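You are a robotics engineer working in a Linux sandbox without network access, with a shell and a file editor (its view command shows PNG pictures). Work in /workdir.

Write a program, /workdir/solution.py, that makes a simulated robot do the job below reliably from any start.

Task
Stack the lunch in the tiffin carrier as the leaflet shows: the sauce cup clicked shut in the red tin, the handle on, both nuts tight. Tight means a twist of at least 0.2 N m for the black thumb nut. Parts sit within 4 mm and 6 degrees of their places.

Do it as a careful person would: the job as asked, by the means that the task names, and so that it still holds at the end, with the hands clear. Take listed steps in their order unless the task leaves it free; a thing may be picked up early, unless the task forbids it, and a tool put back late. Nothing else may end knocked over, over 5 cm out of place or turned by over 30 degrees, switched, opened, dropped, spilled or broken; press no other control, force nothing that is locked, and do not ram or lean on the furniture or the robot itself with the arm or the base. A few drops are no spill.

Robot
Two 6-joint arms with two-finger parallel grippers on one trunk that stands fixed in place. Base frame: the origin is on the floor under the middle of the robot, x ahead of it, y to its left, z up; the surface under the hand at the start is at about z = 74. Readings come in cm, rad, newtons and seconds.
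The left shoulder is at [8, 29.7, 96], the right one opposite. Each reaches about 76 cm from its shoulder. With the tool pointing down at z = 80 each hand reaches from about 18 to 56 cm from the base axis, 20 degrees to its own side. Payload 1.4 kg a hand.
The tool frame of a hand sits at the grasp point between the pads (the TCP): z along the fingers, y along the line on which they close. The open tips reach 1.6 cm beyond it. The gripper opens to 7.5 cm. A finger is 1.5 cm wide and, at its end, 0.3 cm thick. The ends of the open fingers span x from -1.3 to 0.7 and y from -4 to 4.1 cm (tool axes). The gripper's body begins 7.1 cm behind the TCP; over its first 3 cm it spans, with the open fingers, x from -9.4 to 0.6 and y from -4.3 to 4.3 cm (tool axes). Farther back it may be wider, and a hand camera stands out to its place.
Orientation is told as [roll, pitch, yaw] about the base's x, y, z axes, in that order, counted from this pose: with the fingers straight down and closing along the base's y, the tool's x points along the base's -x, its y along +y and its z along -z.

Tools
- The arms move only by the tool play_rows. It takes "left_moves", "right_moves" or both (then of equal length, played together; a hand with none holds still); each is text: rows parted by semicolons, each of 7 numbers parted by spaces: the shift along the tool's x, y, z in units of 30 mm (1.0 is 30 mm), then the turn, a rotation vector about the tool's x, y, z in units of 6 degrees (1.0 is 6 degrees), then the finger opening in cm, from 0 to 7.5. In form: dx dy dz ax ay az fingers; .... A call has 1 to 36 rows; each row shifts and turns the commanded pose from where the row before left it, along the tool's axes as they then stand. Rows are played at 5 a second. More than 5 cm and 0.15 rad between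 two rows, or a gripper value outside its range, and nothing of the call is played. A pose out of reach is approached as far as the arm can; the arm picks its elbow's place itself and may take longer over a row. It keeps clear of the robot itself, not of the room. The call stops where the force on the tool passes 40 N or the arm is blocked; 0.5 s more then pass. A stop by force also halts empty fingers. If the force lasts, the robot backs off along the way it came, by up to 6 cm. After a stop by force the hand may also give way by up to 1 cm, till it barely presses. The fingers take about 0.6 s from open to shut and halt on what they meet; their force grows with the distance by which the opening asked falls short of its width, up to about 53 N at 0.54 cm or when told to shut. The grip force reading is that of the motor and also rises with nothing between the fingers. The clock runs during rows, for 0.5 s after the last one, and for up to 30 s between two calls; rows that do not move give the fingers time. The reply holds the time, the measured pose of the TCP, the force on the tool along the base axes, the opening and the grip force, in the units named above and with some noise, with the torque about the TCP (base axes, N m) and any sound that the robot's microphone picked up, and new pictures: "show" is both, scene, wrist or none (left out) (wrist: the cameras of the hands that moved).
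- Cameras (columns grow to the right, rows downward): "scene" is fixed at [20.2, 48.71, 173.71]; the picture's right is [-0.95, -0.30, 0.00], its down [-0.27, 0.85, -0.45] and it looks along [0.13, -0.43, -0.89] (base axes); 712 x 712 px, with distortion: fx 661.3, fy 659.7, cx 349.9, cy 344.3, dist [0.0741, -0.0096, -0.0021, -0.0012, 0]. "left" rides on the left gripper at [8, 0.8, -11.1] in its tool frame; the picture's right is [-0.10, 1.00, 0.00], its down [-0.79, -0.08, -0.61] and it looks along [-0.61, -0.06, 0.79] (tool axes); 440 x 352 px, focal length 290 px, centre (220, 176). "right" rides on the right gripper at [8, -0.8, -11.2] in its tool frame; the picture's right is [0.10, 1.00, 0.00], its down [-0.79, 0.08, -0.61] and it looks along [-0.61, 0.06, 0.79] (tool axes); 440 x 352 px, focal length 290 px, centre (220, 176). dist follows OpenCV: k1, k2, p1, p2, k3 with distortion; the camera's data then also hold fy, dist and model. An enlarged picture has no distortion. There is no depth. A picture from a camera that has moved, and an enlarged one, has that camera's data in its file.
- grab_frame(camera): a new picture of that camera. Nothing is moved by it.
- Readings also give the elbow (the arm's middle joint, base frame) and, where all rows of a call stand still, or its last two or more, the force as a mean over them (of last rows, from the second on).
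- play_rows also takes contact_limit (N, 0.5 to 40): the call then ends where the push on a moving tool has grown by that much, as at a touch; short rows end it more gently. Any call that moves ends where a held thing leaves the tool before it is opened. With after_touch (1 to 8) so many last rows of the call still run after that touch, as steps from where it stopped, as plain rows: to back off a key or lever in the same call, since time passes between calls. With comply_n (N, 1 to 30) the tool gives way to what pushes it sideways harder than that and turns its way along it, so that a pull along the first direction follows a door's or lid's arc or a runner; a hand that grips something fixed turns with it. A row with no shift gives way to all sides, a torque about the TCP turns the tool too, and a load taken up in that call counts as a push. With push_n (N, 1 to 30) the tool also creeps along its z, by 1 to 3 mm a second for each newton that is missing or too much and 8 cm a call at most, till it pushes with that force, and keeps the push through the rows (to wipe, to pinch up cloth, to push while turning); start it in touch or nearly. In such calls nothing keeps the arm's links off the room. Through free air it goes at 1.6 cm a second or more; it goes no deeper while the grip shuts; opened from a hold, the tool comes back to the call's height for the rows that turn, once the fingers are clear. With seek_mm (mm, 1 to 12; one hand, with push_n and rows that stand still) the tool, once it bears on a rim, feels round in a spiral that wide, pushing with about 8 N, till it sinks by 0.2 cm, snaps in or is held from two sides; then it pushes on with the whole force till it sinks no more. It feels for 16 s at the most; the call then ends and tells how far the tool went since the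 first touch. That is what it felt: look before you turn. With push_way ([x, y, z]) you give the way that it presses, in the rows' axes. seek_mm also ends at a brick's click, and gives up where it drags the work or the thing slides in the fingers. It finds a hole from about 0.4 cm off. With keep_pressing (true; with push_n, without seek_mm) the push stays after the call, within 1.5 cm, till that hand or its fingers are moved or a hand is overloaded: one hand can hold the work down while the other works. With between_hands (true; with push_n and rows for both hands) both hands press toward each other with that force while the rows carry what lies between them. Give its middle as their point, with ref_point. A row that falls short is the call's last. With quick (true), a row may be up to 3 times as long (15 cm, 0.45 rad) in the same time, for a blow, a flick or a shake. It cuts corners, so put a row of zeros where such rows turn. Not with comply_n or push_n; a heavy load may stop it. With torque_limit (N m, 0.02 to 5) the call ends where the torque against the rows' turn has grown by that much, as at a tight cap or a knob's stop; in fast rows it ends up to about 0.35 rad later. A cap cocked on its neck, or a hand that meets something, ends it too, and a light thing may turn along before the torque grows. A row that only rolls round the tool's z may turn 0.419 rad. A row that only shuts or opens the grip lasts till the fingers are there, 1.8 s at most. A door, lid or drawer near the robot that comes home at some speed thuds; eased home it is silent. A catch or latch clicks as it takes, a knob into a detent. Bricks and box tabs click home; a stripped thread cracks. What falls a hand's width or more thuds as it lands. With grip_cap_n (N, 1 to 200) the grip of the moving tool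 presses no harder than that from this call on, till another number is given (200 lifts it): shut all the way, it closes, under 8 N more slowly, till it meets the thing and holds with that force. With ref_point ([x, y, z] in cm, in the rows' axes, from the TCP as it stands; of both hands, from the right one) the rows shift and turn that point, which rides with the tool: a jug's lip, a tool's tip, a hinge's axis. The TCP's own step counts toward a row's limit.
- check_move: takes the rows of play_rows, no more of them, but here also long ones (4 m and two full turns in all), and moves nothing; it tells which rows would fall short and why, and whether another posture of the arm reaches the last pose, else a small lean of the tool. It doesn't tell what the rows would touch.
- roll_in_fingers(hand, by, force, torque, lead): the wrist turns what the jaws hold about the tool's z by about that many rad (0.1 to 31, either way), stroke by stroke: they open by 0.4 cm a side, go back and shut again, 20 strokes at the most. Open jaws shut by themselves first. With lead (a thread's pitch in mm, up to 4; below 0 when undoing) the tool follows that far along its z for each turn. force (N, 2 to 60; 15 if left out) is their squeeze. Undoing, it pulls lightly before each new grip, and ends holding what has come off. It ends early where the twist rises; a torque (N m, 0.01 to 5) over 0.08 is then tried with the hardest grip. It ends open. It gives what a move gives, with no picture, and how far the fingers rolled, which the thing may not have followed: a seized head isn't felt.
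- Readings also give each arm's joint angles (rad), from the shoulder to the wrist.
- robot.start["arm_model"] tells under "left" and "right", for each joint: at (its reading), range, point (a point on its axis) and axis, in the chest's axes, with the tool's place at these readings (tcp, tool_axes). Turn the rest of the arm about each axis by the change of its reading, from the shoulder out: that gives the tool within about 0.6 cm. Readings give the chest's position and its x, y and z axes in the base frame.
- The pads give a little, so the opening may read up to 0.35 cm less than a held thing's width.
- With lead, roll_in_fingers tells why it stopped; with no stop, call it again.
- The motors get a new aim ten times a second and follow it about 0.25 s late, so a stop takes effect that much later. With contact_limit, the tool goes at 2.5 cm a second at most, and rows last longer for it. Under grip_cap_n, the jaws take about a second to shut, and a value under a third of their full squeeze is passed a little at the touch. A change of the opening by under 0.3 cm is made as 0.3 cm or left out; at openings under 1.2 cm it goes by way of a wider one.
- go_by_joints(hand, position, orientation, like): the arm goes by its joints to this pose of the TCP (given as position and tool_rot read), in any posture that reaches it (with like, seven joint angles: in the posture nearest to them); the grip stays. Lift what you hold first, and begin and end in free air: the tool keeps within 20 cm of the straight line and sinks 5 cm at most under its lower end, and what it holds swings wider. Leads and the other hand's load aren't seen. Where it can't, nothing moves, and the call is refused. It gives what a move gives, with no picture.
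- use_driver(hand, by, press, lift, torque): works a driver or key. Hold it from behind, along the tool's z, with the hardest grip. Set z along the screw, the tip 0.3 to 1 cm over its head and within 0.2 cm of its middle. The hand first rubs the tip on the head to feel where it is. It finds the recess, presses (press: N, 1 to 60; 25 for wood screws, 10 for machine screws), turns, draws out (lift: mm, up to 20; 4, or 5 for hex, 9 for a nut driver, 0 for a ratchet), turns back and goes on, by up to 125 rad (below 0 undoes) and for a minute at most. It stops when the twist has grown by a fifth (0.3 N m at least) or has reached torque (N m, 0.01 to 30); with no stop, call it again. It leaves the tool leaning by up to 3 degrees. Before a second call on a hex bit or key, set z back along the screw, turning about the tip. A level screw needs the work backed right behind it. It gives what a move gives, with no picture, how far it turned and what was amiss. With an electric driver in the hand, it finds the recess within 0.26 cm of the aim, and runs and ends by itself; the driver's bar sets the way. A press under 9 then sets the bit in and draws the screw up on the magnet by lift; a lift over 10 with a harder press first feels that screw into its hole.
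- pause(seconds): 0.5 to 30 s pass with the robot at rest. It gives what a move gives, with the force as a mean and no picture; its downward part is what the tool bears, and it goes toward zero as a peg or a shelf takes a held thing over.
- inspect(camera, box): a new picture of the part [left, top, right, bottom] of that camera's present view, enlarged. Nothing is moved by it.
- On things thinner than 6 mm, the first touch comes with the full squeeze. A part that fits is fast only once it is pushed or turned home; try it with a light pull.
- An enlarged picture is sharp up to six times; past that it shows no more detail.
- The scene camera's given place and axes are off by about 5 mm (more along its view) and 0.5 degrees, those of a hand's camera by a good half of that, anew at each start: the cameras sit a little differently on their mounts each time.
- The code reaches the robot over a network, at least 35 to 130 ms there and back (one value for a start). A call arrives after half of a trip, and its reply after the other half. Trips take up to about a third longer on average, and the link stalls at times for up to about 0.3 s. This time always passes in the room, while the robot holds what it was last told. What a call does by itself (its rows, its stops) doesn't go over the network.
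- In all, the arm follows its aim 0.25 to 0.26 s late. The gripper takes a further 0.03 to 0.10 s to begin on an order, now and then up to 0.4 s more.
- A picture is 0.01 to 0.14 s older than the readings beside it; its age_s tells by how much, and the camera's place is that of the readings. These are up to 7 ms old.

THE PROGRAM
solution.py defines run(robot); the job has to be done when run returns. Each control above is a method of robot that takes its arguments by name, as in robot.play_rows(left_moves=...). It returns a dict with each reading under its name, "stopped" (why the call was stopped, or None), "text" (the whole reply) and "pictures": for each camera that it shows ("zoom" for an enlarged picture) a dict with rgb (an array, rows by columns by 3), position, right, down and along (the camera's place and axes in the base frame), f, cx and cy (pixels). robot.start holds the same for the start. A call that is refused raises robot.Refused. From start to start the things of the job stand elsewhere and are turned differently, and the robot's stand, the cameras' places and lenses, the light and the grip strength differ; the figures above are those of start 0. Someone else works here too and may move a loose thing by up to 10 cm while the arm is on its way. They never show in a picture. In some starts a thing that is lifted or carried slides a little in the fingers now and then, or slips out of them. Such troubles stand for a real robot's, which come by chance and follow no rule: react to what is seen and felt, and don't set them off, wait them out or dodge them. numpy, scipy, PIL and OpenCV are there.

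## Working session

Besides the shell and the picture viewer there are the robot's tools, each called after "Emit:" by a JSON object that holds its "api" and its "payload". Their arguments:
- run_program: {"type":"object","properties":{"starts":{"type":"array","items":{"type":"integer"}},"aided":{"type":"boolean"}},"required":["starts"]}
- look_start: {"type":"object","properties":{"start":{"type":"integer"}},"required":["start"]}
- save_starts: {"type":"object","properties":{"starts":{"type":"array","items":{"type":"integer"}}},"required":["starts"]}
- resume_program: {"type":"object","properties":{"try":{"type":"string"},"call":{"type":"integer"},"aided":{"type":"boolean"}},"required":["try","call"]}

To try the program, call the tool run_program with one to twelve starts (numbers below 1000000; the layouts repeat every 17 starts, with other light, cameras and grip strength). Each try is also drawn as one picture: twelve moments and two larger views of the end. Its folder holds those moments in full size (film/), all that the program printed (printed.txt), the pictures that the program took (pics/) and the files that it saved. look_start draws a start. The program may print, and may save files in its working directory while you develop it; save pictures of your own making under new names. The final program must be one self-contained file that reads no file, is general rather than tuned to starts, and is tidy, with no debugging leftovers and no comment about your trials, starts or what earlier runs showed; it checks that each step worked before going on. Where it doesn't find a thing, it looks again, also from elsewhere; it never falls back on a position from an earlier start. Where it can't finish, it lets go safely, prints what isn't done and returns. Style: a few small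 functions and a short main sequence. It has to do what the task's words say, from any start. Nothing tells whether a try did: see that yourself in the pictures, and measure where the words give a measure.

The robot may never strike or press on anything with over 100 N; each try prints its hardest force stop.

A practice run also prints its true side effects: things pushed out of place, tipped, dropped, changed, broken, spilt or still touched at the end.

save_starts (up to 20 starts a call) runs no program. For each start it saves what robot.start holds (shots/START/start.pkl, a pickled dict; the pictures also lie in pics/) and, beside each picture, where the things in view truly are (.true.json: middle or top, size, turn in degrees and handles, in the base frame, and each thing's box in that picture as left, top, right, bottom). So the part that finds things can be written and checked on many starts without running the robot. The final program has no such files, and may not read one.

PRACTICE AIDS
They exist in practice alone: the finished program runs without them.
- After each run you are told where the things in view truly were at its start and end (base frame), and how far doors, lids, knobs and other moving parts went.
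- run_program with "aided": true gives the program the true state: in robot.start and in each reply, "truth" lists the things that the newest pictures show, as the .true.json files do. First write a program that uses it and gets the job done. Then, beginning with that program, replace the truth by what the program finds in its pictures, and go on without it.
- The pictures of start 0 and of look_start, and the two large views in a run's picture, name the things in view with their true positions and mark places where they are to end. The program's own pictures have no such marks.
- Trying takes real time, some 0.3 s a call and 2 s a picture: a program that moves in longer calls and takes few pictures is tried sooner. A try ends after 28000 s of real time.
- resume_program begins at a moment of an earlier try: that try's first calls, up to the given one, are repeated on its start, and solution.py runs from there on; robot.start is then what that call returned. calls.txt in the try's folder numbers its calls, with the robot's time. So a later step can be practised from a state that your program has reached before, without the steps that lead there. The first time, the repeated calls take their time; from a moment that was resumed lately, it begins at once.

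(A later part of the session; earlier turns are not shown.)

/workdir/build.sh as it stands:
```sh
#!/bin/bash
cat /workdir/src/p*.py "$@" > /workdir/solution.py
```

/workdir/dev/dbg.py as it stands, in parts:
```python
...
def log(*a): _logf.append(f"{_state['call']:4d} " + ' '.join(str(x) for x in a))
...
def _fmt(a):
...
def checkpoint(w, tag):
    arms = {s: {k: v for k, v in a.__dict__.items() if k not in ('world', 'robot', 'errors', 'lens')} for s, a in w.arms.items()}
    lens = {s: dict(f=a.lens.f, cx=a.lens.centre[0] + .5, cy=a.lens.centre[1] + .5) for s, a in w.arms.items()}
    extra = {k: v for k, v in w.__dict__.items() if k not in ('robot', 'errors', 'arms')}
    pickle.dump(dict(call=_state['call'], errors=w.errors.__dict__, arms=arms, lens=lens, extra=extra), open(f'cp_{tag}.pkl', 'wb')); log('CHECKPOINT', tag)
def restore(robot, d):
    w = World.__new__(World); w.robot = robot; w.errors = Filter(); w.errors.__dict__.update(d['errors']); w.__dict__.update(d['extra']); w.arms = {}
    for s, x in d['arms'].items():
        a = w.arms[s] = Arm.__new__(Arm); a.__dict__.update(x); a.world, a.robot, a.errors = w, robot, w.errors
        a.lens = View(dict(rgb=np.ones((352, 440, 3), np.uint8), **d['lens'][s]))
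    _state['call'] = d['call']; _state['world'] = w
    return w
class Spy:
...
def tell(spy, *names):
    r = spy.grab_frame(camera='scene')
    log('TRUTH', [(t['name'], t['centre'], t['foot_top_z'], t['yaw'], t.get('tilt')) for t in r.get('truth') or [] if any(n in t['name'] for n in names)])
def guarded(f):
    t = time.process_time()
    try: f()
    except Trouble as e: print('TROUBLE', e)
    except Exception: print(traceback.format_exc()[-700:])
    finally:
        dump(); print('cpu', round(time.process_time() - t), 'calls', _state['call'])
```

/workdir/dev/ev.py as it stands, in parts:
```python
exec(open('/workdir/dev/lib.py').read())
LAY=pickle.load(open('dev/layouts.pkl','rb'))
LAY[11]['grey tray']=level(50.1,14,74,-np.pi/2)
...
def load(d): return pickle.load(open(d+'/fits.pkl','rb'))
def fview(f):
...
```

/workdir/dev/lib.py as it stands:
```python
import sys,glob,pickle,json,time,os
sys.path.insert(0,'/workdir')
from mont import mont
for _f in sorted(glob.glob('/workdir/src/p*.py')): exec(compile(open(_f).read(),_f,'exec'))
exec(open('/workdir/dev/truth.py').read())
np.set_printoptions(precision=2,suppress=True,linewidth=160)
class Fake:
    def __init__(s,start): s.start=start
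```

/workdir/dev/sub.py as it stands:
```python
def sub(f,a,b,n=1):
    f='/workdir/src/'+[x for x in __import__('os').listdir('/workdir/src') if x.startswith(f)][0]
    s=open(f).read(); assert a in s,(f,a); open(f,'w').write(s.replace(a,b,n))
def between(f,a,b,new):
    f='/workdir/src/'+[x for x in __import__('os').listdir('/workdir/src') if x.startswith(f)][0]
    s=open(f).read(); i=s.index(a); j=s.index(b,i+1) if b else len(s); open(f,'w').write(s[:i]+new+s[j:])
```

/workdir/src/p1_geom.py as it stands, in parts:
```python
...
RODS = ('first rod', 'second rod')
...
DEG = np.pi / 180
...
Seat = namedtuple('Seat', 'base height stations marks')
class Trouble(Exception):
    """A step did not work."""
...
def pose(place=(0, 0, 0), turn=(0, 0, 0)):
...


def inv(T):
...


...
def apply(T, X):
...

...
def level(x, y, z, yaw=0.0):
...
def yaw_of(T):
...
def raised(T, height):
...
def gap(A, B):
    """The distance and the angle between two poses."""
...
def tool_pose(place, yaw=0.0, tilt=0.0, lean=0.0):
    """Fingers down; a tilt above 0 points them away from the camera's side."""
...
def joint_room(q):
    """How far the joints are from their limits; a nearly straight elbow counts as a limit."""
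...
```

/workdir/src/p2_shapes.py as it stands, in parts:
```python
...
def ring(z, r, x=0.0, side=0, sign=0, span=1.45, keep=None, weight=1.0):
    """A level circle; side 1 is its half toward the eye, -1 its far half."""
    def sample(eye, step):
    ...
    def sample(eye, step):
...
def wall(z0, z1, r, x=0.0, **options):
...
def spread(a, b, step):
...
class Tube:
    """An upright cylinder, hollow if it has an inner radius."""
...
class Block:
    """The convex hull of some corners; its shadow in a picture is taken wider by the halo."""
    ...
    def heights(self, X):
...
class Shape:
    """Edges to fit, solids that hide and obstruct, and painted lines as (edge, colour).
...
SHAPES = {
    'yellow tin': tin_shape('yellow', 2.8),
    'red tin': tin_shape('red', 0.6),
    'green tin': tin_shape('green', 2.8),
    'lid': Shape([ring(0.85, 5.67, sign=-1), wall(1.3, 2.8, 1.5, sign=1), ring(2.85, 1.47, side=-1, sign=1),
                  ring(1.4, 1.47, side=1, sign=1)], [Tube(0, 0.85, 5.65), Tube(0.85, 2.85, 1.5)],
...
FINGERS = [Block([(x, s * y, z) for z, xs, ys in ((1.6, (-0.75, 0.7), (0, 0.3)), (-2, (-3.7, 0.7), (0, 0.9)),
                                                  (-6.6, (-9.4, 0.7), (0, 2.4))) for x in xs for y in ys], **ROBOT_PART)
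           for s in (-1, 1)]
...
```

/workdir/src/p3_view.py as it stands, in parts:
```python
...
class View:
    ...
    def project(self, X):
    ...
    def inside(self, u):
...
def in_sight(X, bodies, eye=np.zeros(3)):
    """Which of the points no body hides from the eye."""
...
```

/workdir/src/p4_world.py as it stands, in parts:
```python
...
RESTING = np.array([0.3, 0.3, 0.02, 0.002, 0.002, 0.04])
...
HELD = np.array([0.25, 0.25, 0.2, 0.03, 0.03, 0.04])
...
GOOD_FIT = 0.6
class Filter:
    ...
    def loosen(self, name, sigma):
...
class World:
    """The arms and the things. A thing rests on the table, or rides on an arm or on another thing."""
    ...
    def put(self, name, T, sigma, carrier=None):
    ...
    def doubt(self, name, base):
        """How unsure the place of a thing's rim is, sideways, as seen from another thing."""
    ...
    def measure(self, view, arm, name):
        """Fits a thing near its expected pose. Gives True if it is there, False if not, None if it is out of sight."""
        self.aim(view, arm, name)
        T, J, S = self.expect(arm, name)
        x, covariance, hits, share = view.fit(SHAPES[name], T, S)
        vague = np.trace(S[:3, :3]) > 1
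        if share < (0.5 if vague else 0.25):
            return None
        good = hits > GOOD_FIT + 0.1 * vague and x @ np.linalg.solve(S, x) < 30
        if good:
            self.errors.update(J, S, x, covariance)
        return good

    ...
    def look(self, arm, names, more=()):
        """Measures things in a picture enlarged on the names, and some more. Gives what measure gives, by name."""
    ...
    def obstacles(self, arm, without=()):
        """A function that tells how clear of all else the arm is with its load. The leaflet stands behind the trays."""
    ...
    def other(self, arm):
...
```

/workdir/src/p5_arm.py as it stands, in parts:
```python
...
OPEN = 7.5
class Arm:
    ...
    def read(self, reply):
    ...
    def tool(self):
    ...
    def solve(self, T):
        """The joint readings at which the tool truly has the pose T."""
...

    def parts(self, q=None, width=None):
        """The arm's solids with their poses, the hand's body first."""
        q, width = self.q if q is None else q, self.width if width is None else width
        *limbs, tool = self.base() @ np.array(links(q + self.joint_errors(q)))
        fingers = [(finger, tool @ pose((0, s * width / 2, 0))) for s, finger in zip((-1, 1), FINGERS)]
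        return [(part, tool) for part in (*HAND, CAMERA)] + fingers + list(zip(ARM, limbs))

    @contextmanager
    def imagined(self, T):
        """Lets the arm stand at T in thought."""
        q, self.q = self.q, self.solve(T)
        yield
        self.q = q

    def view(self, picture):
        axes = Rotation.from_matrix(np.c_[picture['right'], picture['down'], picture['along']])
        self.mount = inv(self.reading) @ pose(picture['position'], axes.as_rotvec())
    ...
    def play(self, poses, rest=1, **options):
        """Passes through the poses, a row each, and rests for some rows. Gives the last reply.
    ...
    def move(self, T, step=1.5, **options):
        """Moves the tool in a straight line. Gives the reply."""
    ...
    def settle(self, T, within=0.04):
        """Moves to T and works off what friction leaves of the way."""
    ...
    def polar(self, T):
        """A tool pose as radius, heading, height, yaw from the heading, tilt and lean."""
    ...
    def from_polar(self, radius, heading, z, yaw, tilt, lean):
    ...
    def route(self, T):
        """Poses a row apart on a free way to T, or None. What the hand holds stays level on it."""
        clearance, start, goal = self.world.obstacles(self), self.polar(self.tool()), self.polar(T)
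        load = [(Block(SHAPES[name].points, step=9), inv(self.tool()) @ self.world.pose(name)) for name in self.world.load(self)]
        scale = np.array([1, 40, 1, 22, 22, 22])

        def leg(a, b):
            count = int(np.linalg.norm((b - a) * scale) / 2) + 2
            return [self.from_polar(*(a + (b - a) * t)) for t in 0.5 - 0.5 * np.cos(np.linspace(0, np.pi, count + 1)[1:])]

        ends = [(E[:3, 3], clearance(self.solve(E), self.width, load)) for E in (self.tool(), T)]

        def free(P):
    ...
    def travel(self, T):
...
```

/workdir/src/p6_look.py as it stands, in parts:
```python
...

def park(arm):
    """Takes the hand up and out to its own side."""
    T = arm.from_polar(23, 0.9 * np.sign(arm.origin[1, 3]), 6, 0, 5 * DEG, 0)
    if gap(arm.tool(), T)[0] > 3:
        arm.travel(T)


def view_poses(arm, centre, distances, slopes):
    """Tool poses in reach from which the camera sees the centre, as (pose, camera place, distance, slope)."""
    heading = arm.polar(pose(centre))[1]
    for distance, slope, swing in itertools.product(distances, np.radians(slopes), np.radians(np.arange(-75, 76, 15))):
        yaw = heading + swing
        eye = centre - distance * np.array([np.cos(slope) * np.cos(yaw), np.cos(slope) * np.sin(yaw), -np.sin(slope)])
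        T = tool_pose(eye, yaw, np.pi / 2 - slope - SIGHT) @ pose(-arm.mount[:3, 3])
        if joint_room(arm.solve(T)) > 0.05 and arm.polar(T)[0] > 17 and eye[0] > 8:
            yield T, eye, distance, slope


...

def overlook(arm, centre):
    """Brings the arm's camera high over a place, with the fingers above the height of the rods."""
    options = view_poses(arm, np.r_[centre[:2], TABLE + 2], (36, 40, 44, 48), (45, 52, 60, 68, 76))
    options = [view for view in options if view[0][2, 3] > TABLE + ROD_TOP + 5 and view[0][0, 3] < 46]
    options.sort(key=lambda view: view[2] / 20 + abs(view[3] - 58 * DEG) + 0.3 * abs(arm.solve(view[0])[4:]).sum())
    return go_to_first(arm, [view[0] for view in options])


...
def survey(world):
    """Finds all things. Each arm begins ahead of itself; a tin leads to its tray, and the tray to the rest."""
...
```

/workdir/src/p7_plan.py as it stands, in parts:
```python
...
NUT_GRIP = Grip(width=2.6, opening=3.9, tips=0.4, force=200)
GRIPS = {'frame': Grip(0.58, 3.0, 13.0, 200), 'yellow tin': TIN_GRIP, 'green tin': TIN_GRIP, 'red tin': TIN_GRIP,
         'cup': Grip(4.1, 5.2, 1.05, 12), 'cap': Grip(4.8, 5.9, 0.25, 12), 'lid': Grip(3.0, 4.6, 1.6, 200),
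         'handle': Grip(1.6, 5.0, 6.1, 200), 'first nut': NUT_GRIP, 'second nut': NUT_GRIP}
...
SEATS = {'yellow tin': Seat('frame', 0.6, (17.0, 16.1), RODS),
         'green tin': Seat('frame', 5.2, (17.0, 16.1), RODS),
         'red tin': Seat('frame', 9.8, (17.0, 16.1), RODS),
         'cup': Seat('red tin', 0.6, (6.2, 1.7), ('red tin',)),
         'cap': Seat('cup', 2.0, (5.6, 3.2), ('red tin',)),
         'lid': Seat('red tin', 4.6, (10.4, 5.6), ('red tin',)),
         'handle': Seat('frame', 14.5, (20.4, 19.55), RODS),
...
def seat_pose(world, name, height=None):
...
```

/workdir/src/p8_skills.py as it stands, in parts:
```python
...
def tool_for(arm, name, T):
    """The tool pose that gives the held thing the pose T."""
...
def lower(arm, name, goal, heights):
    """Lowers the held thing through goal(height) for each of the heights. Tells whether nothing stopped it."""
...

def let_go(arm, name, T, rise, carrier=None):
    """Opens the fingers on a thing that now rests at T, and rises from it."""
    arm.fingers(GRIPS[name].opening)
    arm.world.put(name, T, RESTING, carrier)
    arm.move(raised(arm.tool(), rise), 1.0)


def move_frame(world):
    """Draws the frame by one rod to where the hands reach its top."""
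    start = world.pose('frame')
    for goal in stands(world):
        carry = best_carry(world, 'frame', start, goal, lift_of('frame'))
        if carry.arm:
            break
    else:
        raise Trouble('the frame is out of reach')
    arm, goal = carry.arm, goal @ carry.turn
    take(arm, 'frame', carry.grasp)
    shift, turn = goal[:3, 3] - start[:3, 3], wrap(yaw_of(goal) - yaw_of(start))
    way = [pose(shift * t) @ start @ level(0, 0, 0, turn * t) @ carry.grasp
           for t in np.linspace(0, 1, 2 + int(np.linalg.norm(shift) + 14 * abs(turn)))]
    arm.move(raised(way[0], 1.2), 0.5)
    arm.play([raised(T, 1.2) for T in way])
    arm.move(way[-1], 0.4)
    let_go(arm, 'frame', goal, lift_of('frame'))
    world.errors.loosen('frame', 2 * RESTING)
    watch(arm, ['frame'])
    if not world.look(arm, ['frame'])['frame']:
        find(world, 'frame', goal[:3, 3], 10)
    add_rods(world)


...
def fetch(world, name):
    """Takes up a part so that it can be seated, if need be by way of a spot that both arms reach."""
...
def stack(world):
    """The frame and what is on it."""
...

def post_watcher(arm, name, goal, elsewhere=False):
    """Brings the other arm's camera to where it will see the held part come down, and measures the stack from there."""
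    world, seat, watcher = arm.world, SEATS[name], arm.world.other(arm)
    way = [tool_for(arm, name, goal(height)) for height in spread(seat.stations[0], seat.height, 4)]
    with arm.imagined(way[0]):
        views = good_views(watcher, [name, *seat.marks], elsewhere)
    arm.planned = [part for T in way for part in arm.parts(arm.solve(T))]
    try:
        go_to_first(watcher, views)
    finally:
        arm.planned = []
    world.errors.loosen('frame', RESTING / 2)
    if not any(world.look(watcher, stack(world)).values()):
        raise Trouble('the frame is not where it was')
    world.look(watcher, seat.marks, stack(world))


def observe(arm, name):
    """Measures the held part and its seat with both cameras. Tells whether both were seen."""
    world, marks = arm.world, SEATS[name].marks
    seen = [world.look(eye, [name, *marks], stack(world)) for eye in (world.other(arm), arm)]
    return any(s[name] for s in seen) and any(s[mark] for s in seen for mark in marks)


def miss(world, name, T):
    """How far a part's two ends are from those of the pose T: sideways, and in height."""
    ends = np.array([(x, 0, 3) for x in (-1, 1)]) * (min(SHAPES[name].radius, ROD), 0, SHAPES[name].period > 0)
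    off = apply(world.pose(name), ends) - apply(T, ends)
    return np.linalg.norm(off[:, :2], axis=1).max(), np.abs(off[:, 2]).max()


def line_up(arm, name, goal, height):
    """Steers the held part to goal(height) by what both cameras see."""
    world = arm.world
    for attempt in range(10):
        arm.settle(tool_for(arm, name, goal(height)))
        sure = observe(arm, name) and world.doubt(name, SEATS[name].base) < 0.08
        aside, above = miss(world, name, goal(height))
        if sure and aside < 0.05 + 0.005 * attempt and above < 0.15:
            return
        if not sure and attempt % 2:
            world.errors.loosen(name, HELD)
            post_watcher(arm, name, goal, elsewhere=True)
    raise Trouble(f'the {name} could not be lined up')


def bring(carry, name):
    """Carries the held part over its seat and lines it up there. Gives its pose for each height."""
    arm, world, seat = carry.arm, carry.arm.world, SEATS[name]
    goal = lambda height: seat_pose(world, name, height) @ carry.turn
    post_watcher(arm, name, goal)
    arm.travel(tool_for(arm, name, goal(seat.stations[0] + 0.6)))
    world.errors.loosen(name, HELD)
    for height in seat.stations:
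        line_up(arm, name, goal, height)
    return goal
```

View /tmp/f.png

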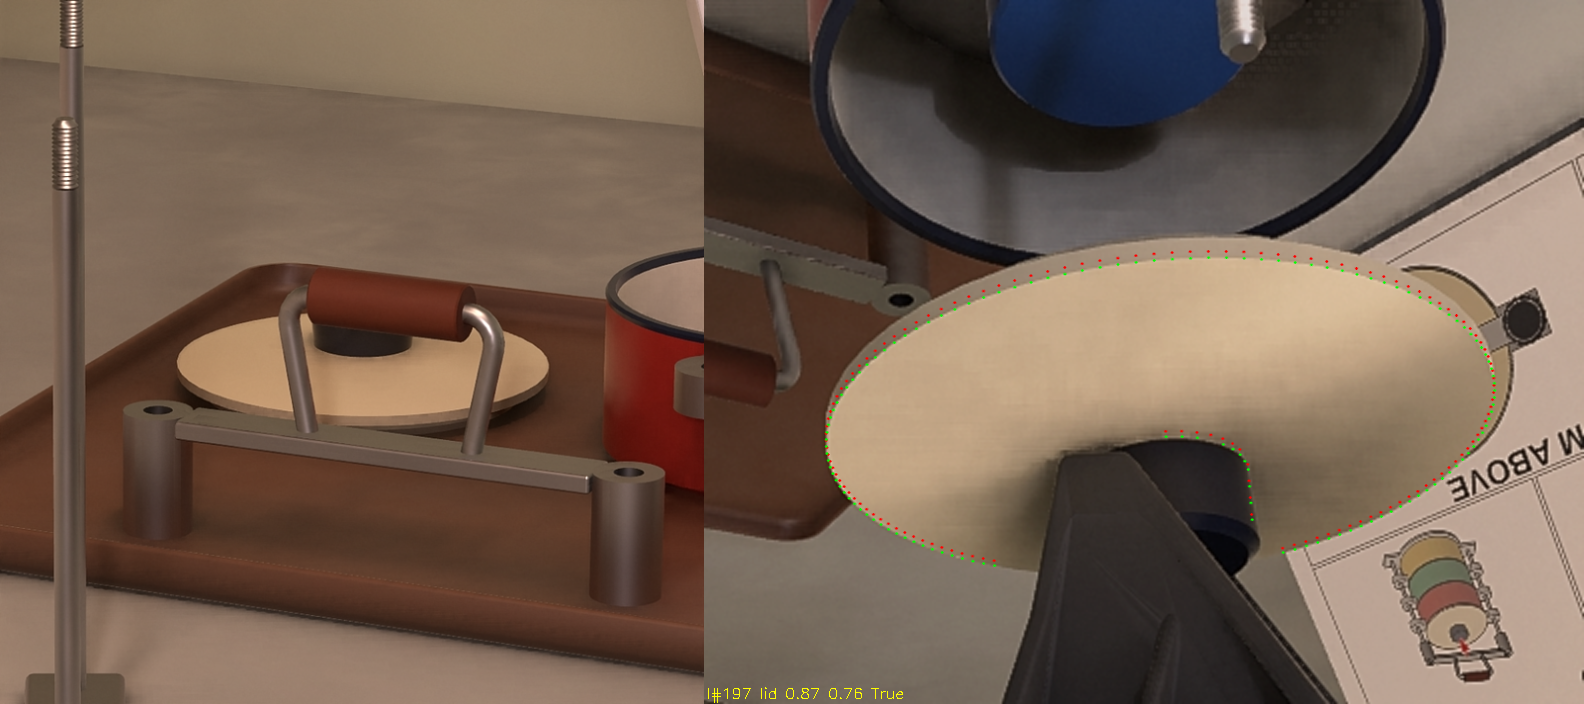

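```bash
cd /workdir; python3 - <<'E'
exec(open('/workdir/dev/sub.py').read())
between('p2',"    'lid': Shape(","    'frame':","""    'lid': Shape([ring(0.88, 5.67, sign=-1), wall(1.5, 2.8, 1.51, sign=1), ring(2.87, 1.51, side=-1, sign=1),
                  ring(1.46, 1.48, side=1, sign=1)], [Tube(0, 0.88, 5.65), Tube(0.88, 2.87, 1.5)],
                 [(ring(1.0, 4.2), 'cream'), (ring(2.9, 0.8), 'black')], error=0.04),
""")
sub('p4',"RIGID =","SEATED = np.array([0.1, 0.1, 0.05, 0.004, 0.004, 0.012])\nRIGID =")
sub('p4',"if share < (0.5 if vague else 0.25):","if share < (0.5 if vague else 0.15 if name == 'frame' else 0.25):")
sub('p4',"        good = hits > GOOD_FIT + 0.1 * vague and x @ np.linalg.solve(S, x) < 30","        good = bool(hits > GOOD_FIT + 0.1 * vague and x @ np.linalg.solve(S, x) < 30)")
between('p6',"SIGHT =","def park","\n")
between('p6',"def view_poses","def overlook",'''def view_poses(arm, centre, distances, slopes, sights):
    """Tool poses in reach from which the camera sees the centre, as (pose, camera place, distance, slope).

    The sight is the angle between the line of view and the tool's z; from 34 degrees on the view runs between the fingers.
    """
    swings = arm.polar(pose(centre))[1] + np.radians(np.arange(-90, 91, 15))
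    for distance, slope, sight, yaw in itertools.product(distances, np.radians(slopes), np.radians(sights), swings):
        eye = centre - distance * np.array([np.cos(slope) * np.cos(yaw), np.cos(slope) * np.sin(yaw), -np.sin(slope)])
        T = tool_pose(eye, yaw, np.pi / 2 - slope - sight) @ pose(-arm.mount[:3, 3])
        if joint_room(arm.solve(T)) > 0.05 and arm.polar(T)[0] > 17 and eye[0] > 8:
            yield T, eye, distance, slope


def go_to_first(arm, poses):
    """Travels to the first of the poses to which there is a free way. Tells whether there was one."""
    clearance = arm.world.obstacles(arm)
    free = (T for T in poses if joint_room(arm.solve(T)) > 0.04 and clearance(arm.solve(T), arm.width, arm.cargo()) > 3)
    for T in itertools.islice(free, 5):
        if arm.route(T):
            arm.travel(T)
            return True
    return False


def good_views(arm, names, elsewhere=False):
    """Tool poses from which the arm's camera sees the things, the best first."""
    world = arm.world
    centre = np.mean([apply(world.pose(name), SHAPES[name].middle) for name in names], 0)
    bodies = {name: world.bodies([name, arm.side, 'frame', *RODS]) for name in names}
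    now = centre - arm.eye()[:3, 3]

    def worth(T, eye, distance, slope):
        q, seen = arm.solve(T), []
        fingers = [part for part in arm.parts(q) if part[0] in FINGERS]
        for name, others in bodies.items():
            shape, P = SHAPES[name], world.pose(name)
            X, *_, weight = shape.sample(shape.edges, apply(inv(P), eye), 0.8)
            X = apply(P, X)
            shown = arm.lens.inside(arm.lens.project(apply(inv(T @ arm.mount), X))) & in_sight(X, others + fingers, eye)
            seen.append(min(shown @ weight ** 2 / (weight @ weight), 0.8))
        alike = (centre - eye) @ now / distance / np.linalg.norm(now)
        ease = distance / 100 + 0.25 * abs(slope - 42 * DEG) + 0.02 * abs(q[4:]).sum()
        return (seen[0] + 2 * np.mean(seen)) / 2 - ease - elsewhere * np.exp(6 * (alike - 1))

    options = view_poses(arm, centre, (27, 33, 40), (25, 35, 45, 55, 65), (20, 30))
    return [view[0] for view in sorted(options, key=lambda view: -worth(*view))]


def watch(arm, names, elsewhere=False):
    return go_to_first(arm, good_views(arm, names, elsewhere))


''')
sub('p6',"(36, 40, 44, 48), (45, 52, 60, 68, 76))","(36, 40, 44, 48), (45, 52, 60, 68, 76), [19])")
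between('p5',"        clearance, start, goal = self.world.obstacles(self)","        scale = np.array","        clearance, load = self.world.obstacles(self), self.cargo()\n        start, goal = self.polar(self.tool()), self.polar(T)\n")
sub('p5',"    @contextmanager\n",'''    def cargo(self):
        """The hull of what the hand holds, with its pose in the tool's frame."""
        return [(Block(SHAPES[name].points, step=9), inv(self.tool()) @ self.world.pose(name)) for name in self.world.load(self)]

    @contextmanager
''')
sub('p7',"Seat('red tin', 0.6, (6.2, 1.7)","Seat('red tin', 0.7, (6.2, 1.9)")
sub('p7',"Seat('cup', 2.0, (5.6, 3.2)","Seat('cup', 2.1, (5.6, 3.3)")
sub('p7',"Seat('red tin', 4.6, (10.4, 5.6)","Seat('red tin', 4.4, (10.2, 5.6)")
between('p8',"def let_go","def move_frame",'''def let_go(arm, name, T, rise, carrier=None):
    """Opens the fingers on a thing that now rests at T, and rises from it."""
    arm.fingers(GRIPS[name].opening)
    arm.world.put(name, T, HELD if carrier else RESTING, carrier)
    arm.move(raised(arm.tool(), rise), 1.0)
    spread_fingers(arm)


def spread_fingers(arm):
    """Opens the empty hand wide where there is room, so that its camera has a free view."""
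    if arm.opening < OPEN and arm.world.obstacles(arm)(arm.q, OPEN) > 0.8:
        arm.fingers(OPEN)


''')
between('p8',"def post_watcher","def miss",'''def post_watcher(arm, name, goal, elsewhere=False):
    """Brings the other arm's camera to where it sees the held part come down on its seat."""
    seat, watcher = SEATS[name], arm.world.other(arm)
    way = [tool_for(arm, name, goal(height)) for height in spread(seat.stations[0], seat.height, 4)]
    spread_fingers(watcher)
    with arm.imagined(way[0]):
        views = good_views(watcher, [name, *seat.marks], elsewhere)
    arm.planned = [part for T in way for part in arm.parts(arm.solve(T))]
    try:
        go_to_first(watcher, views)
    finally:
        arm.planned = []


def observe(arm, name):
    """Measures a part and its seat with both cameras. Tells whether both were seen."""
    world, marks = arm.world, SEATS[name].marks
    seen = [world.look(eye, [name, *marks], stack(world)) for eye in (world.other(arm), arm)]
    return any(s[name] for s in seen) and any(s[mark] for s in seen for mark in marks)


''')
between('p8',"def line_up",None,'''def line_up(arm, name, goal, height):
    """Steers the held part to goal(height). Where one line of view leaves doubt, the watcher takes another."""
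    world = arm.world
    for attempt in range(10):
        arm.settle(tool_for(arm, name, goal(height)))
        seen = observe(arm, name)
        if not seen or world.doubt(name, SEATS[name].base) > 0.075 + 0.015 * attempt:
            world.errors.loosen(name, HELD * (not seen))
            post_watcher(arm, name, goal, elsewhere=True)
            seen = observe(arm, name)
        aside, above = miss(world, name, goal(height))
        if seen and aside < 0.06 + 0.005 * attempt and above < 0.15:
            return
    raise Trouble(f'the {name} could not be lined up')


def bring(carry, name):
    """Carries the held part over its seat and lines it up there. Gives its pose for each height."""
    arm, world, seat = carry.arm, carry.arm.world, SEATS[name]
    goal = lambda height: seat_pose(world, name, height) @ carry.turn
    over = lambda: tool_for(arm, name, goal(seat.stations[0] + 0.6))
    radius, heading, z, *angles = arm.polar(over())
    go_to_first(arm, [arm.from_polar(max(radius - back, 20), heading + swing * np.sign(arm.origin[1, 3]), z + up, *angles)
                      for swing in (0.15, 0.4, 0.7) for up in (0, 3, 6) for back in (12, 16)])
    post_watcher(arm, name, goal)
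    world.errors.loosen('frame', RESTING / 2)
    if not any(world.look(world.other(arm), stack(world)).values()):
        raise Trouble('the frame is not where it was')
    world.look(world.other(arm), seat.marks, stack(world))
    arm.travel(over())
    world.errors.loosen(name, HELD)
    for height in seat.stations:
        line_up(arm, name, goal, height)
    return goal
''')
E
cat > src/p9_job.py <<'E'


# ---------------------------------------------------------------- the steps of the job

def check_seated(arm, name, goal):
    """Makes sure that a part that was let go sits in its place."""
    world, height = arm.world, SEATS[name].height
    world.errors.loosen('frame', RESTING / 2)
    for attempt in range(3):
        if attempt:
            watch(world.other(arm), [name], elsewhere=True)
        if observe(arm, name):
            T = world.pose(name)
            aside, above = miss(world, name, goal(height))
            if aside < 0.4 and above < 0.25 and T[2, 2] > np.cos(4 * DEG):
                return world.put(name, level(*T[:2, 3], goal(height)[2, 3], yaw_of(T)), SEATED, 'frame')
    raise Trouble(f'the {name} does not sit right')


def seat_part(world, name):
    """Takes a part, lines it up over its seat and lets it down there."""
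    carry, seat = fetch(world, name), SEATS[name]
    arm, goal, height = carry.arm, bring(carry, name), seat.stations[1]
    if seat.base == 'frame':
        entered = lower(arm, name, goal, height - np.array([0.5, 1.1, 1.9]))
        height -= 1.9
        world.errors.loosen(name, HELD)
        world.errors.loosen('frame', RESTING / 4)
        if not entered or not observe(arm, name) or max(miss(world, name, goal(height))) > 0.7:
            raise Trouble(f'the {name} missed a rod')
        lower(arm, name, goal, spread(height, seat.height + 1.0, 4)[1:])
    lower(arm, name, goal, seat.height + np.array([0.6, 0.3, 0.0]))
    let_go(arm, name, goal(seat.height), seat.stations[0] - seat.height, 'frame')
    check_seated(arm, name, goal)
    return arm


def press_cap(arm):
    """Presses the cap home with the shut fingers, harder each time until it snaps."""
    world = arm.world
    arm.fingers(0, grip_cap_n=200)
    top = apply(world.pose('cap'), (0, 0, SHAPES['cap'].height))
    on_cap = pose(top - apply(arm.tool(), (0, 0, 1.6))) @ arm.tool()
    for height in (4, 1, 0.2):
        arm.settle(raised(on_cap, height), 0.08)
    down = (-arm.tool()[2, :3]).round(3).tolist()
    snapped = any('snap' in arm.play([], rest=15, push_n=force, push_way=down)['text'] for force in (12, 20, 30))
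    arm.settle(raised(on_cap, 6), 0.3)
    spread_fingers(arm)
    if not snapped:
        raise Trouble('the cap did not click shut')
E
cat > dev/exp9.py <<'E'
def run(robot):
    spy=Spy(robot); w=World(spy); _state['world']=w
    def go():
        survey(w); move_frame(w); tell(spy,'frame'); log('frame est',_fmt(w.pose('frame')))
        for n in list(SEATS)[:7]:
            checkpoint(w,n.split()[0])
            arm=seat_part(w,n); log('rel',_fmt(inv(w.pose('frame'))@w.pose(n)))
            if n=='cap': press_cap(arm)
        checkpoint(w,'nuts'); n='first nut'
        carry=fetch(w,n); goal=bring(carry,n); checkpoint(w,'over_'+carry.arm.side)
    guarded(go)
E
./build.sh dev/dbg.py dev/exp9.py; python3 - <<'E'
exec(open('/workdir/dev/ev.py').read())
exec(open('/workdir/dev/dbg.py').read())
for d,cp in (('011_start26','trouble72'),('011_start17','trouble650')):
    w=restore(None,pickle.load(open(f'runs/{d}/cp_{cp}.pkl','rb'))); t=time.time()
    v=good_views(w.arms['left'],['yellow tin' if '26' in d else 'handle',*RODS]); print(len(v),time.time()-t,[(T[:3,3].round(),round(np.degrees(yaw_of(T)))) for T in v[:3]])
E
```

```text
133 0.5203142166137695 [(array([29., -7., 97.]), -167), (array([30., -7., 99.]), -167), (array([ 31.,  -5., 100.]), 178)]
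80 0.4088726043701172 [(array([ 25.,  -1., 105.]), 159), (array([ 24.,  -4., 105.]), 174), (array([ 34.,   5., 105.]), 84)]
```

Emit:
{"api": "run_program", "payload": {"starts": [17,26,28,23], "aided": true}}

```text
start 17: the program ran to its end; ended at 165 s after 91 calls; force stops 0; side effects: tiffin rice is still touched; picture: runs/012_start17/film.png
truly, at the start (base frame, cm): tiffin frame middle [44.3, -5.1, 83.6], turned -159.0 degrees; yellow rice tin middle [32.2, 19.7, 76.9], turned -93.0 degrees; green adobo tin middle [46.2, 19.0, 76.9], turned -93.0 degrees; red sauce tin middle [29.9, -41.8, 76.9], turned -88.0 degrees; sauce cup middle [30.0, 35.5, 75.8], turned 30.0 degrees; tiffin lid middle [45.0, -44.1, 75.9], turned -34.0 degrees; carrying handle middle [36.3, -27.5, 78.5], turned 2.0 degrees; sauce cup lid middle [38.8, 32.9, 74.9], turned 87.0 degrees; black thumb nut middle [44.3, 36.0, 75.2], turned 97.0 degrees; black thumb nut middle [52.2, 29.7, 75.2], turned -87.0 degrees; brown tray middle [36.8, -37.5, 75.0], turned -88.0 degrees; grey tray middle [39.4, 23.4, 74.7], turned -93.0 degrees
truly, at the end (base frame, cm): tiffin frame middle [33.8, -3.7, 83.6], turned -63.0 degrees; yellow rice tin middle [27.8, 12.6, 93.7], turned -55.0 degrees; green adobo tin middle [46.2, 19.0, 76.9], turned -93.0 degrees; red sauce tin middle [29.9, -41.8, 76.9], turned -88.0 degrees; sauce cup middle [30.0, 35.5, 75.8], turned 30.0 degrees; tiffin lid middle [45.0, -44.1, 75.9], turned -34.0 degrees; carrying handle middle [36.3, -27.5, 78.5], turned 2.0 degrees; sauce cup lid middle [38.8, 32.9, 74.9], turned 87.0 degrees; black thumb nut middle [44.3, 36.0, 75.2], turned 97.0 degrees; black thumb nut middle [52.2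, 29.7, 75.2], turned -87.0 degrees; grey tray middle [39.4, 23.4, 74.7], turned -93.0 degrees; brown tray middle [36.8, -37.5, 75.0], turned -88.0 degrees
TROUBLE the frame is not where it was
cpu 31 calls 91

start 26: the program ran to its end; ended at 134 s after 73 calls; force stops 0; side effects: tiffin rice is still touched; picture: runs/012_start26/film.png
truly, at the start (base frame, cm): tiffin frame middle [53.0, -6.7, 83.6], turned 6.0 degrees; yellow rice tin middle [39.4, 18.5, 76.9], turned -91.0 degrees; green adobo tin middle [53.4, 18.3, 76.9], turned -91.0 degrees; red sauce tin middle [44.1, -43.7, 76.9], turned -84.0 degrees; sauce cup middle [38.3, 33.1, 75.8], turned -81.0 degrees; tiffin lid middle [58.9, -46.1, 75.9], turned 172.0 degrees; sauce cup lid middle [45.6, 31.9, 74.9], turned 89.0 degrees; black thumb nut middle [51.8, 34.2, 75.2], turned 40.0 degrees; black thumb nut middle [57.0, 33.3, 75.2], turned 50.0 degrees; brown tray middle [50.6, -39.0, 75.0], turned -84.0 degrees; grey tray middle [46.4, 22.4, 74.7], turned -91.0 degrees
truly, at the end (base frame, cm): tiffin frame middle [38.8, -14.1, 83.6], turned -54.0 degrees; yellow rice tin middle [29.9, -23.2, 93.5], turned 117.0 degrees; green adobo tin middle [53.4, 18.3, 76.9], turned -91.0 degrees; red sauce tin middle [44.1, -43.7, 76.9], turned -84.0 degrees; sauce cup middle [38.3, 33.1, 75.8], turned -81.0 degrees; tiffin lid middle [58.9, -46.1, 75.9], turned 172.0 degrees; carrying handle middle [49.5, -29.1, 78.5], turned 6.0 degrees; sauce cup lid middle [45.6, 31.9, 74.9], turned 89.0 degrees; black thumb nut middle [51.8, 34.2, 75.2], turned 40.0 degrees; black thumb nut middle [57.0, 33.3, 75.2], turned 50.0 degrees; brown tray middle [50.6, -39.0, 75.0],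 turned -84.0 degrees; grey tray middle [46.4, 22.4, 74.7], turned -91.0 degrees
TROUBLE the frame is not where it was
cpu 28 calls 73

start 28: the program ran to its end; ended at 236 s after 155 calls; force stops 0; side effects: tiffin adobo is still touched; picture: runs/012_start28/film.png
truly, at the start (base frame, cm): tiffin frame middle [45.3, -14.9, 83.6], turned -60.0 degrees; yellow rice tin middle [43.0, 10.1, 76.9], turned -90.0 degrees; green adobo tin middle [57.0, 10.0, 76.9], turned -90.0 degrees; red sauce tin middle [39.0, -52.9, 76.9], turned 157.0 degrees; sauce cup middle [41.1, 23.6, 75.8], turned 90.0 degrees; tiffin lid middle [54.7, -54.5, 75.9], turned 76.0 degrees; carrying handle middle [51.4, -38.3, 78.5], turned -14.0 degrees; sauce cup lid middle [49.1, 23.5, 74.9], turned 90.0 degrees; black thumb nut middle [57.3, 26.8, 75.2], turned 174.0 degrees; black thumb nut middle [60.0, 22.5, 75.2], turned 122.0 degrees; brown tray middle [49.0, -48.0, 75.0], turned -104.0 degrees
truly, at the end (base frame, cm): tiffin frame middle [38.1, -14.2, 83.6], turned -59.0 degrees; yellow rice tin middle [38.1, -14.3, 77.1], turned 121.0 degrees; green adobo tin middle [36.6, 0.4, 93.6], turned -52.0 degrees; red sauce tin middle [39.0, -52.9, 76.9], turned 157.0 degrees; sauce cup middle [41.1, 23.6, 75.8], turned 90.0 degrees; tiffin lid middle [54.7, -54.5, 75.9], turned 76.0 degrees; carrying handle middle [51.4, -38.3, 78.5], turned -14.0 degrees; sauce cup lid middle [49.1, 23.5, 74.9], turned 90.0 degrees; black thumb nut middle [57.3, 26.8, 75.2], turned 174.0 degrees; black thumb nut middle [60.0, 22.5, 75.2], turned 122.0 degrees; grey tray middle [50.1, 14.0, 74.7], turned -90.0 degrees; brown tray middle [49.0, -48.0, 75.0], turned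 -104.0 degrees
TROUBLE the frame is not where it was
cpu 44 calls 155

start 23: the program ran to its end; ended at 200 s after 141 calls; force stops 0; side effects: tiffin rice is still touched; picture: runs/012_start23/film.png
truly, at the start (base frame, cm): tiffin frame middle [48.9, -1.0, 83.6], turned 66.0 degrees; yellow rice tin middle [40.0, 23.5, 76.9], turned -90.0 degrees; green adobo tin middle [54.0, 23.6, 76.9], turned -90.0 degrees; red sauce tin middle [41.8, -37.6, 76.9], turned -94.0 degrees; sauce cup middle [38.0, 37.0, 75.8], turned 90.0 degrees; tiffin lid middle [55.7, -39.5, 75.9], turned 86.0 degrees; carrying handle middle [49.7, -24.1, 78.5], turned -4.0 degrees; sauce cup lid middle [46.0, 37.0, 74.9], turned 90.0 degrees; black thumb nut middle [51.8, 37.1, 75.2], turned 90.0 degrees; black thumb nut middle [57.3, 37.1, 75.2], turned 90.0 degrees; brown tray middle [49.0, -34.1, 75.0], turned -94.0 degrees; grey tray middle [47.0, 27.5, 74.7], turned -90.0 degrees
truly, at the end (base frame, cm): tiffin frame middle [37.7, 0.1, 83.6], turned 89.0 degrees; yellow rice tin middle [37.7, 0.0, 90.6], turned -91.0 degrees; green adobo tin middle [54.0, 23.6, 76.9], turned -90.0 degrees; red sauce tin middle [41.8, -37.6, 76.9], turned -94.0 degrees; sauce cup middle [38.0, 37.0, 75.8], turned 90.0 degrees; tiffin lid middle [55.7, -39.5, 75.9], turned 86.0 degrees; carrying handle middle [49.7, -24.1, 78.5], turned -4.0 degrees; sauce cup lid middle [46.0, 37.0, 74.9], turned 90.0 degrees; black thumb nut middle [51.8, 37.1, 75.2], turned 90.0 degrees; black thumb nut middle [57.3, 37.1, 75.2], turned 90.0 degrees; grey tray middle [47.0, 27.5, 74.7], turned -90.0 degrees; brown tray middle [49.0, -34.1, 75.0], turned -94.0 degrees
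TROUBLE the yellow tin missed a rod
cpu 39 calls 141
```

```bash
cd /workdir; for s in 17 26 28; do tail -7 runs/012_start$s/log.txt | cut -c1-130; done; tail -24 runs/012_start23/log.txt | cut -c1-150; python3 - <<'E'
exec(open('/workdir/dev/ev.py').read())
exec(open('/workdir/dev/dbg.py').read())
for d,cp,c,n in (('012_start17','trouble91','left','yellow tin'),('012_start26','trouble73','right','yellow tin'),('012_start28','trouble155','left','green tin')):
    w=restore(None,pickle.load(open(f'runs/{d}/cp_{cp}.pkl','rb'))); a=w.arms[c]; b=w.other(a); print(d,_fmt(a.tool()),_fmt(b.tool()),b.polar(b.tool()))
E
```

```text
  86    move l by [-0.01  0.03 -0.02] err [ 0.05 -0.03  0.04] [ 0.1  0.1 -0.4] F [-3.5, 0.8, 2.6] w 1.78
  87 > lift left yellow tin 4
  88    move l by [0. 0. 4.] err [-0.39  0.16 -0.13] [ 0.7  0.1 -0. ] F [0.8, -0.1, -6.4] w 0.36
  89     see l#46 yellow tin True hits 0.92 share 0.70 x [ 0.07 -0.17  0.08] [-0.1  0.   1.1]
  90 > post_watcher left yellow tin
  91 TROUBLE in seat_part: the frame is not where it was
  91 CHECKPOINT trouble91
  67    move r by [-0.05 -0.28  0.01] err [ 0.23  0.14 -0.01] [ 0.2 -0.3 -0.2] F [0.1, -0.4, 2.7] w 1.83
  68 > lift right yellow tin 4
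  69    move r by [0. 0. 4.] err [-0.24 -0.44 -0.16] [-0.9  1.   0.8] F [-5.6, -9.1, -3.5] w 0.35
  70     see r#36 yellow tin True hits 0.96 share 0.64 x [-0.21 -0.11  0.01] [ 0.   0.1 -1.3]
  72 > post_watcher right yellow tin
  73 TROUBLE in seat_part: the frame is not where it was
  73 CHECKPOINT trouble73
 150    move l by [0.01 0.04 0.13] err [-0.02  0.06  0.01] [-0.1 -0.2 -0.4] F [7.3, -2.5, -2.3] w 1.83
 151 > lift left green tin 4
 152    move l by [0. 0. 4.] err [-0.51  0.34 -0.55] [ 1.   1.1 -1.2] F [1.5, 1.0, -5.3] w 0.35
 153     see l#63 green tin True hits 0.94 share 0.66 x [0.06 0.09 0.17] [ 0.1 -0.   1. ]
 154 > post_watcher left green tin
 155 TROUBLE in seat_part: the frame is not where it was
 155 CHECKPOINT trouble155
 130   miss yellow tin [37.43 -0.1  91.02]/89 -> (0.050,0.042)
 130 > line_up left yellow tin 16.100
 131    move l by [ 0.02 -0.04 -0.87] err [ 0.02 -0.02  0.24] [ 0.  -0.1 -0. ] F [0.4, -1.2, -0.9] w 0.34
 132    move l by [-0.02  0.02 -0.24] err [-0.03 -0.   -0.23] [0. 0. 0.] F [2.9, -4.1, -1.5] w 0.34
 133    move l by [0.03 0.   0.23] err [ 0.12 -0.06  0.02] [-0.3 -0.1 -0. ] F [-1.6, 1.7, -5.7] w 0.34
 134    move l by [-0.12  0.06 -0.02] err [-0.02  0.05  0.  ] [ 0.1  0.  -0. ] F [-1.2, 1.5, -3.7] w 0.34
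 135     see r#64 frame True hits 0.98 share 0.15 x [ 0.01 -0.02 -0.03] [ 0. -0. -0.]
 135     see r#64 yellow tin True hits 0.94 share 0.60 x [-0.01 -0.01  0.01] [-0.1 -0.   0.1]
 135     see r#64 second rod True hits 1.00 share 0.69 x [ 0.34 -0.53 -0.49] [-0.  0.  0.]
 136     see l#65 yellow tin True hits 0.86 share 0.64 x [ 0.02 -0.03  0.  ] [0.  0.  0.1]
 136   observe left yellow tin -> True
 136   doubt 0.063
 136   miss yellow tin [37.43 -0.1  90.12]/89 -> (0.054,0.004)
 137    move l by [ 0.01 -0.05 -0.51] err [-0.02 -0.03  0.24] [0.2 0.1 0. ] F [0.1, 0.1, -0.5] w 0.34
 138    move l by [ 0.02  0.03 -0.84] err [ 0.01  0.08 -0.11] [ 0.1  0.1 -0.1] F [2.0, -2.0, -1.7] w 0.34
 139    move l by [-0.01 -0.08 -0.69] err [ 0.01 -0.1  -0.14] [-0.2 -0.1  0.1] F [3.9, -4.7, -2.2] w 0.34
 139   lower left yellow tin [15.6 15.  14.2] -> True
 140     see r#66 frame True hits 0.91 share 0.20 x [-0.02 -0.02 -0.  ] [0.  0.1 0.1]
 140     see r#66 yellow tin True hits 0.93 share 0.56 x [ 0.08 -0.05 -0.05] [-0.1 -0.2  0.3]
 140     see r#66 second rod False hits 0.52 share 1.00 x [-4.72  6.97  6.68] [-0.   0.   0.5]
 141     see l#67 yellow tin True hits 0.86 share 0.62 x [-0.05  0.04  0.05] [-0.1  0.2 -0.1]
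 141   observe left yellow tin -> False
 141 TROUBLE in seat_part: the yellow tin missed a rod
 141 CHECKPOINT trouble141
012_start17 [22.14 10.97 96.44]/110 [ 20.03 -47.79 102.13]/128 [22.64 -0.9   6.12  0.    0.08  0.01]
012_start26 [ 32.99 -19.62  96.25]/132 [ 20.27  47.54 102.  ]/-127 [22.64  0.89  6.    0.04  0.08 -0.01]
012_start28 [32.18 -3.09 96.23]/127 [ 20.51 -48.01 102.11]/128 [23.12 -0.89  6.11 -0.01  0.1   0.01]
```

```bash
cd /workdir; cat > /tmp/a.py <<'E'
exec(open('/workdir/dev/ev.py').read())
exec(open('/workdir/dev/dbg.py').read())
for d,cp,c,name in (('012_start17','trouble91','left','yellow tin'),('012_start26','trouble73','right','yellow tin'),('012_start28','trouble155','left','green tin')):
    w=restore(None,pickle.load(open(f'runs/{d}/cp_{cp}.pkl','rb'))); arm=w.arms[c]; b=w.other(arm); seat=SEATS[name]
    turn=min(alike(name),key=lambda t:gap(seat_pose(w,name)@t,w.pose(name))[1]); goal=lambda h:seat_pose(w,name,h)@turn
    way = [tool_for(arm, name, goal(height)) for height in spread(seat.stations[0], seat.height, 4)]
    with arm.imagined(way[0]): views = good_views(b, [name, *seat.marks])
    cl0=w.obstacles(b)
    arm.planned = [part for T in way for part in arm.parts(arm.solve(T))]
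    cl=w.obstacles(b); k=0
    for T in views:
        f=cl(b.solve(T),b.width)
        if f>3:
            t=time.time(); r=b.route(T); print(_fmt(T),b.polar(T),np.degrees(b.solve(T)).round(),round(f,1),r and len(r),round(time.time()-t,1)); k+=1
            if k>6: break
E
python3 /tmp/a.py
```

```text
(no output)
```

```bash
cd /workdir; cat >> /tmp/a.py <<'E'
    print(len(views),np.array([cl(b.solve(T),b.width) for T in views[:25]]).round(1),np.array([cl0(b.solve(T),b.width) for T in views[:25]]).round(1),max(cl(b.solve(T),b.width) for T in views))
    for T in views[:3]:
        print(_fmt(T),np.degrees(b.solve(T)).round())
        X=np.vstack([apply(P,body.points) for body,P in arm.planned])
        print([round(body.heights(apply(inv(P),X)).max(1).min(),1) for body,P in b.parts(b.solve(T))])
E
python3 /tmp/a.py
```

```text
98 [-3.4 -5.1 -3.8 -2.3 -3.3 -0.6 -5.4 -4.6 -4.7  1.6 -4.6 -4.1 -2.4 -3.3 -4.6 -1.9 -0.7 -4.7 -4.5 -5.2 -4.7 -4.5 -3.2 -4.5 -4.5] [ 0.8 -1.9 -0.8  1.9  2.1  6.  -2.8  6.   5.4  6.   6.   5.8  3.1  6.   6.   6.   6.   6.   4.9 -0.2  2.6 -3.3  6.   6.   6. ] 2.55503350604703
[ 23.35  -8.56 101.38]/-151 [ 62. -29. 126.  39.  21.  26.]
[np.float64(-0.5), np.float64(2.7), np.float64(4.7), np.float64(-0.9), np.float64(-0.7), np.float64(12.9), np.float64(6.8), np.float64(0.4)]
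[ 24.88  -7.72 103.12]/-151 [ 56. -18. 111.  51.  14.  23.]
[np.float64(-2.2), np.float64(0.1), np.float64(4.0), np.float64(-0.9), np.float64(-0.9), np.float64(14.3), np.float64(3.6), np.float64(-2.6)]
[ 22.52  -5.84 101.38]/-166 [ 72. -17. 117.  48.  35.  49.]
[np.float64(-1.3), np.float64(1.5), np.float64(4.8), np.float64(-0.8), np.float64(-0.9), np.float64(12.4), np.float64(4.3), np.float64(-0.4)]
71 [-5.9 -5.  -6.1 -6.  -3.5 -3.3 -3.8 -3.6 -2.9 -3.4 -4.1 -3.3 -2.7 -6.  -5.1 -3.8 -2.8 -2.8 -2.8 -2.8 -2.7 -2.3 -5.5 -4.3  0.5] [-3.6 -3.  -5.2 -3.8 -2.7 -2.1 -0.5 -3.5  0.3 -3.3 -3.5 -2.5 -2.5 -5.  -3.  -2.7 -2.7 -2.5  2.1  2.6 -2.5 -2.3 -4.1 -2.7  1.2] 2.571547517294121
[ 30.07  -8.95 100.98]/141 [-60.  28.  62.  64.  -9. -17.]
[np.float64(-2.2), np.float64(-0.8), np.float64(3.5), np.float64(-0.4), np.float64(-0.9), np.float64(19.5), np.float64(3.7), np.float64(-3.4)]
[ 30.84  -9.57 103.18]/141 [-61.  21.  71.  53. -12. -16.]
[np.float64(-2.2), np.float64(0.2), np.float64(3.7), np.float64(-0.6), np.float64(-0.8), np.float64(24.7), np.float64(6.4), np.float64(-2.5)]
[ 28.89 -11.31 100.98]/156 [-64.  36.  50.  72. -16. -35.]
[np.float64(-2.0), np.float64(-1.6), np.float64(2.4), np.float64(0.0), np.float64(-0.9), np.float64(15.9), np.float64(1.0), np.float64(-3.6)]
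96 [-3.4 -2.8 -3.8  0.6  0.9 -1.1 -3.3 -6.  -5.4 -4.6 -2.3 -1.7 -4.4 -2.9 -4.7 -2.5 -4.7 -2.7 -6.  -5.9 -6.   0.6 -4.4 -5.5 -0.2] [ 1.8  4.1 -0.3  6.   6.   4.   1.  -1.9 -0.2  1.2  3.2  4.6  6.   6.   4.7  6.   2.9  6.  -3.2 -4.3 -3.8  6.   1.7 -0.   4. ] 0.8747453642967482
[ 27.97 -18.95 101.48]/-155 [ 30. -37. 130.  41.   4.   7.]
[np.float64(-0.6), np.float64(2.3), np.float64(5.7), np.float64(-0.7), np.float64(-0.9), np.float64(13.9), np.float64(11.1), np.float64(0.6)]
[ 29.3  -21.45 101.48]/-140 [ 12. -34. 128.  43. -18. -17.]
[np.float64(-0.3), np.float64(3.0), np.float64(5.5), np.float64(-0.3), np.float64(-0.3), np.float64(12.4), np.float64(7.9), np.float64(0.7)]
[ 27.32 -16.19 101.48]/-170 [ 46. -31. 126.  44.  25.  30.]
[np.float64(-1.3), np.float64(1.2), np.float64(4.7), np.float64(-0.5), np.float64(-1.0), np.float64(12.2), np.float64(7.4), np.float64(-0.6)]
```

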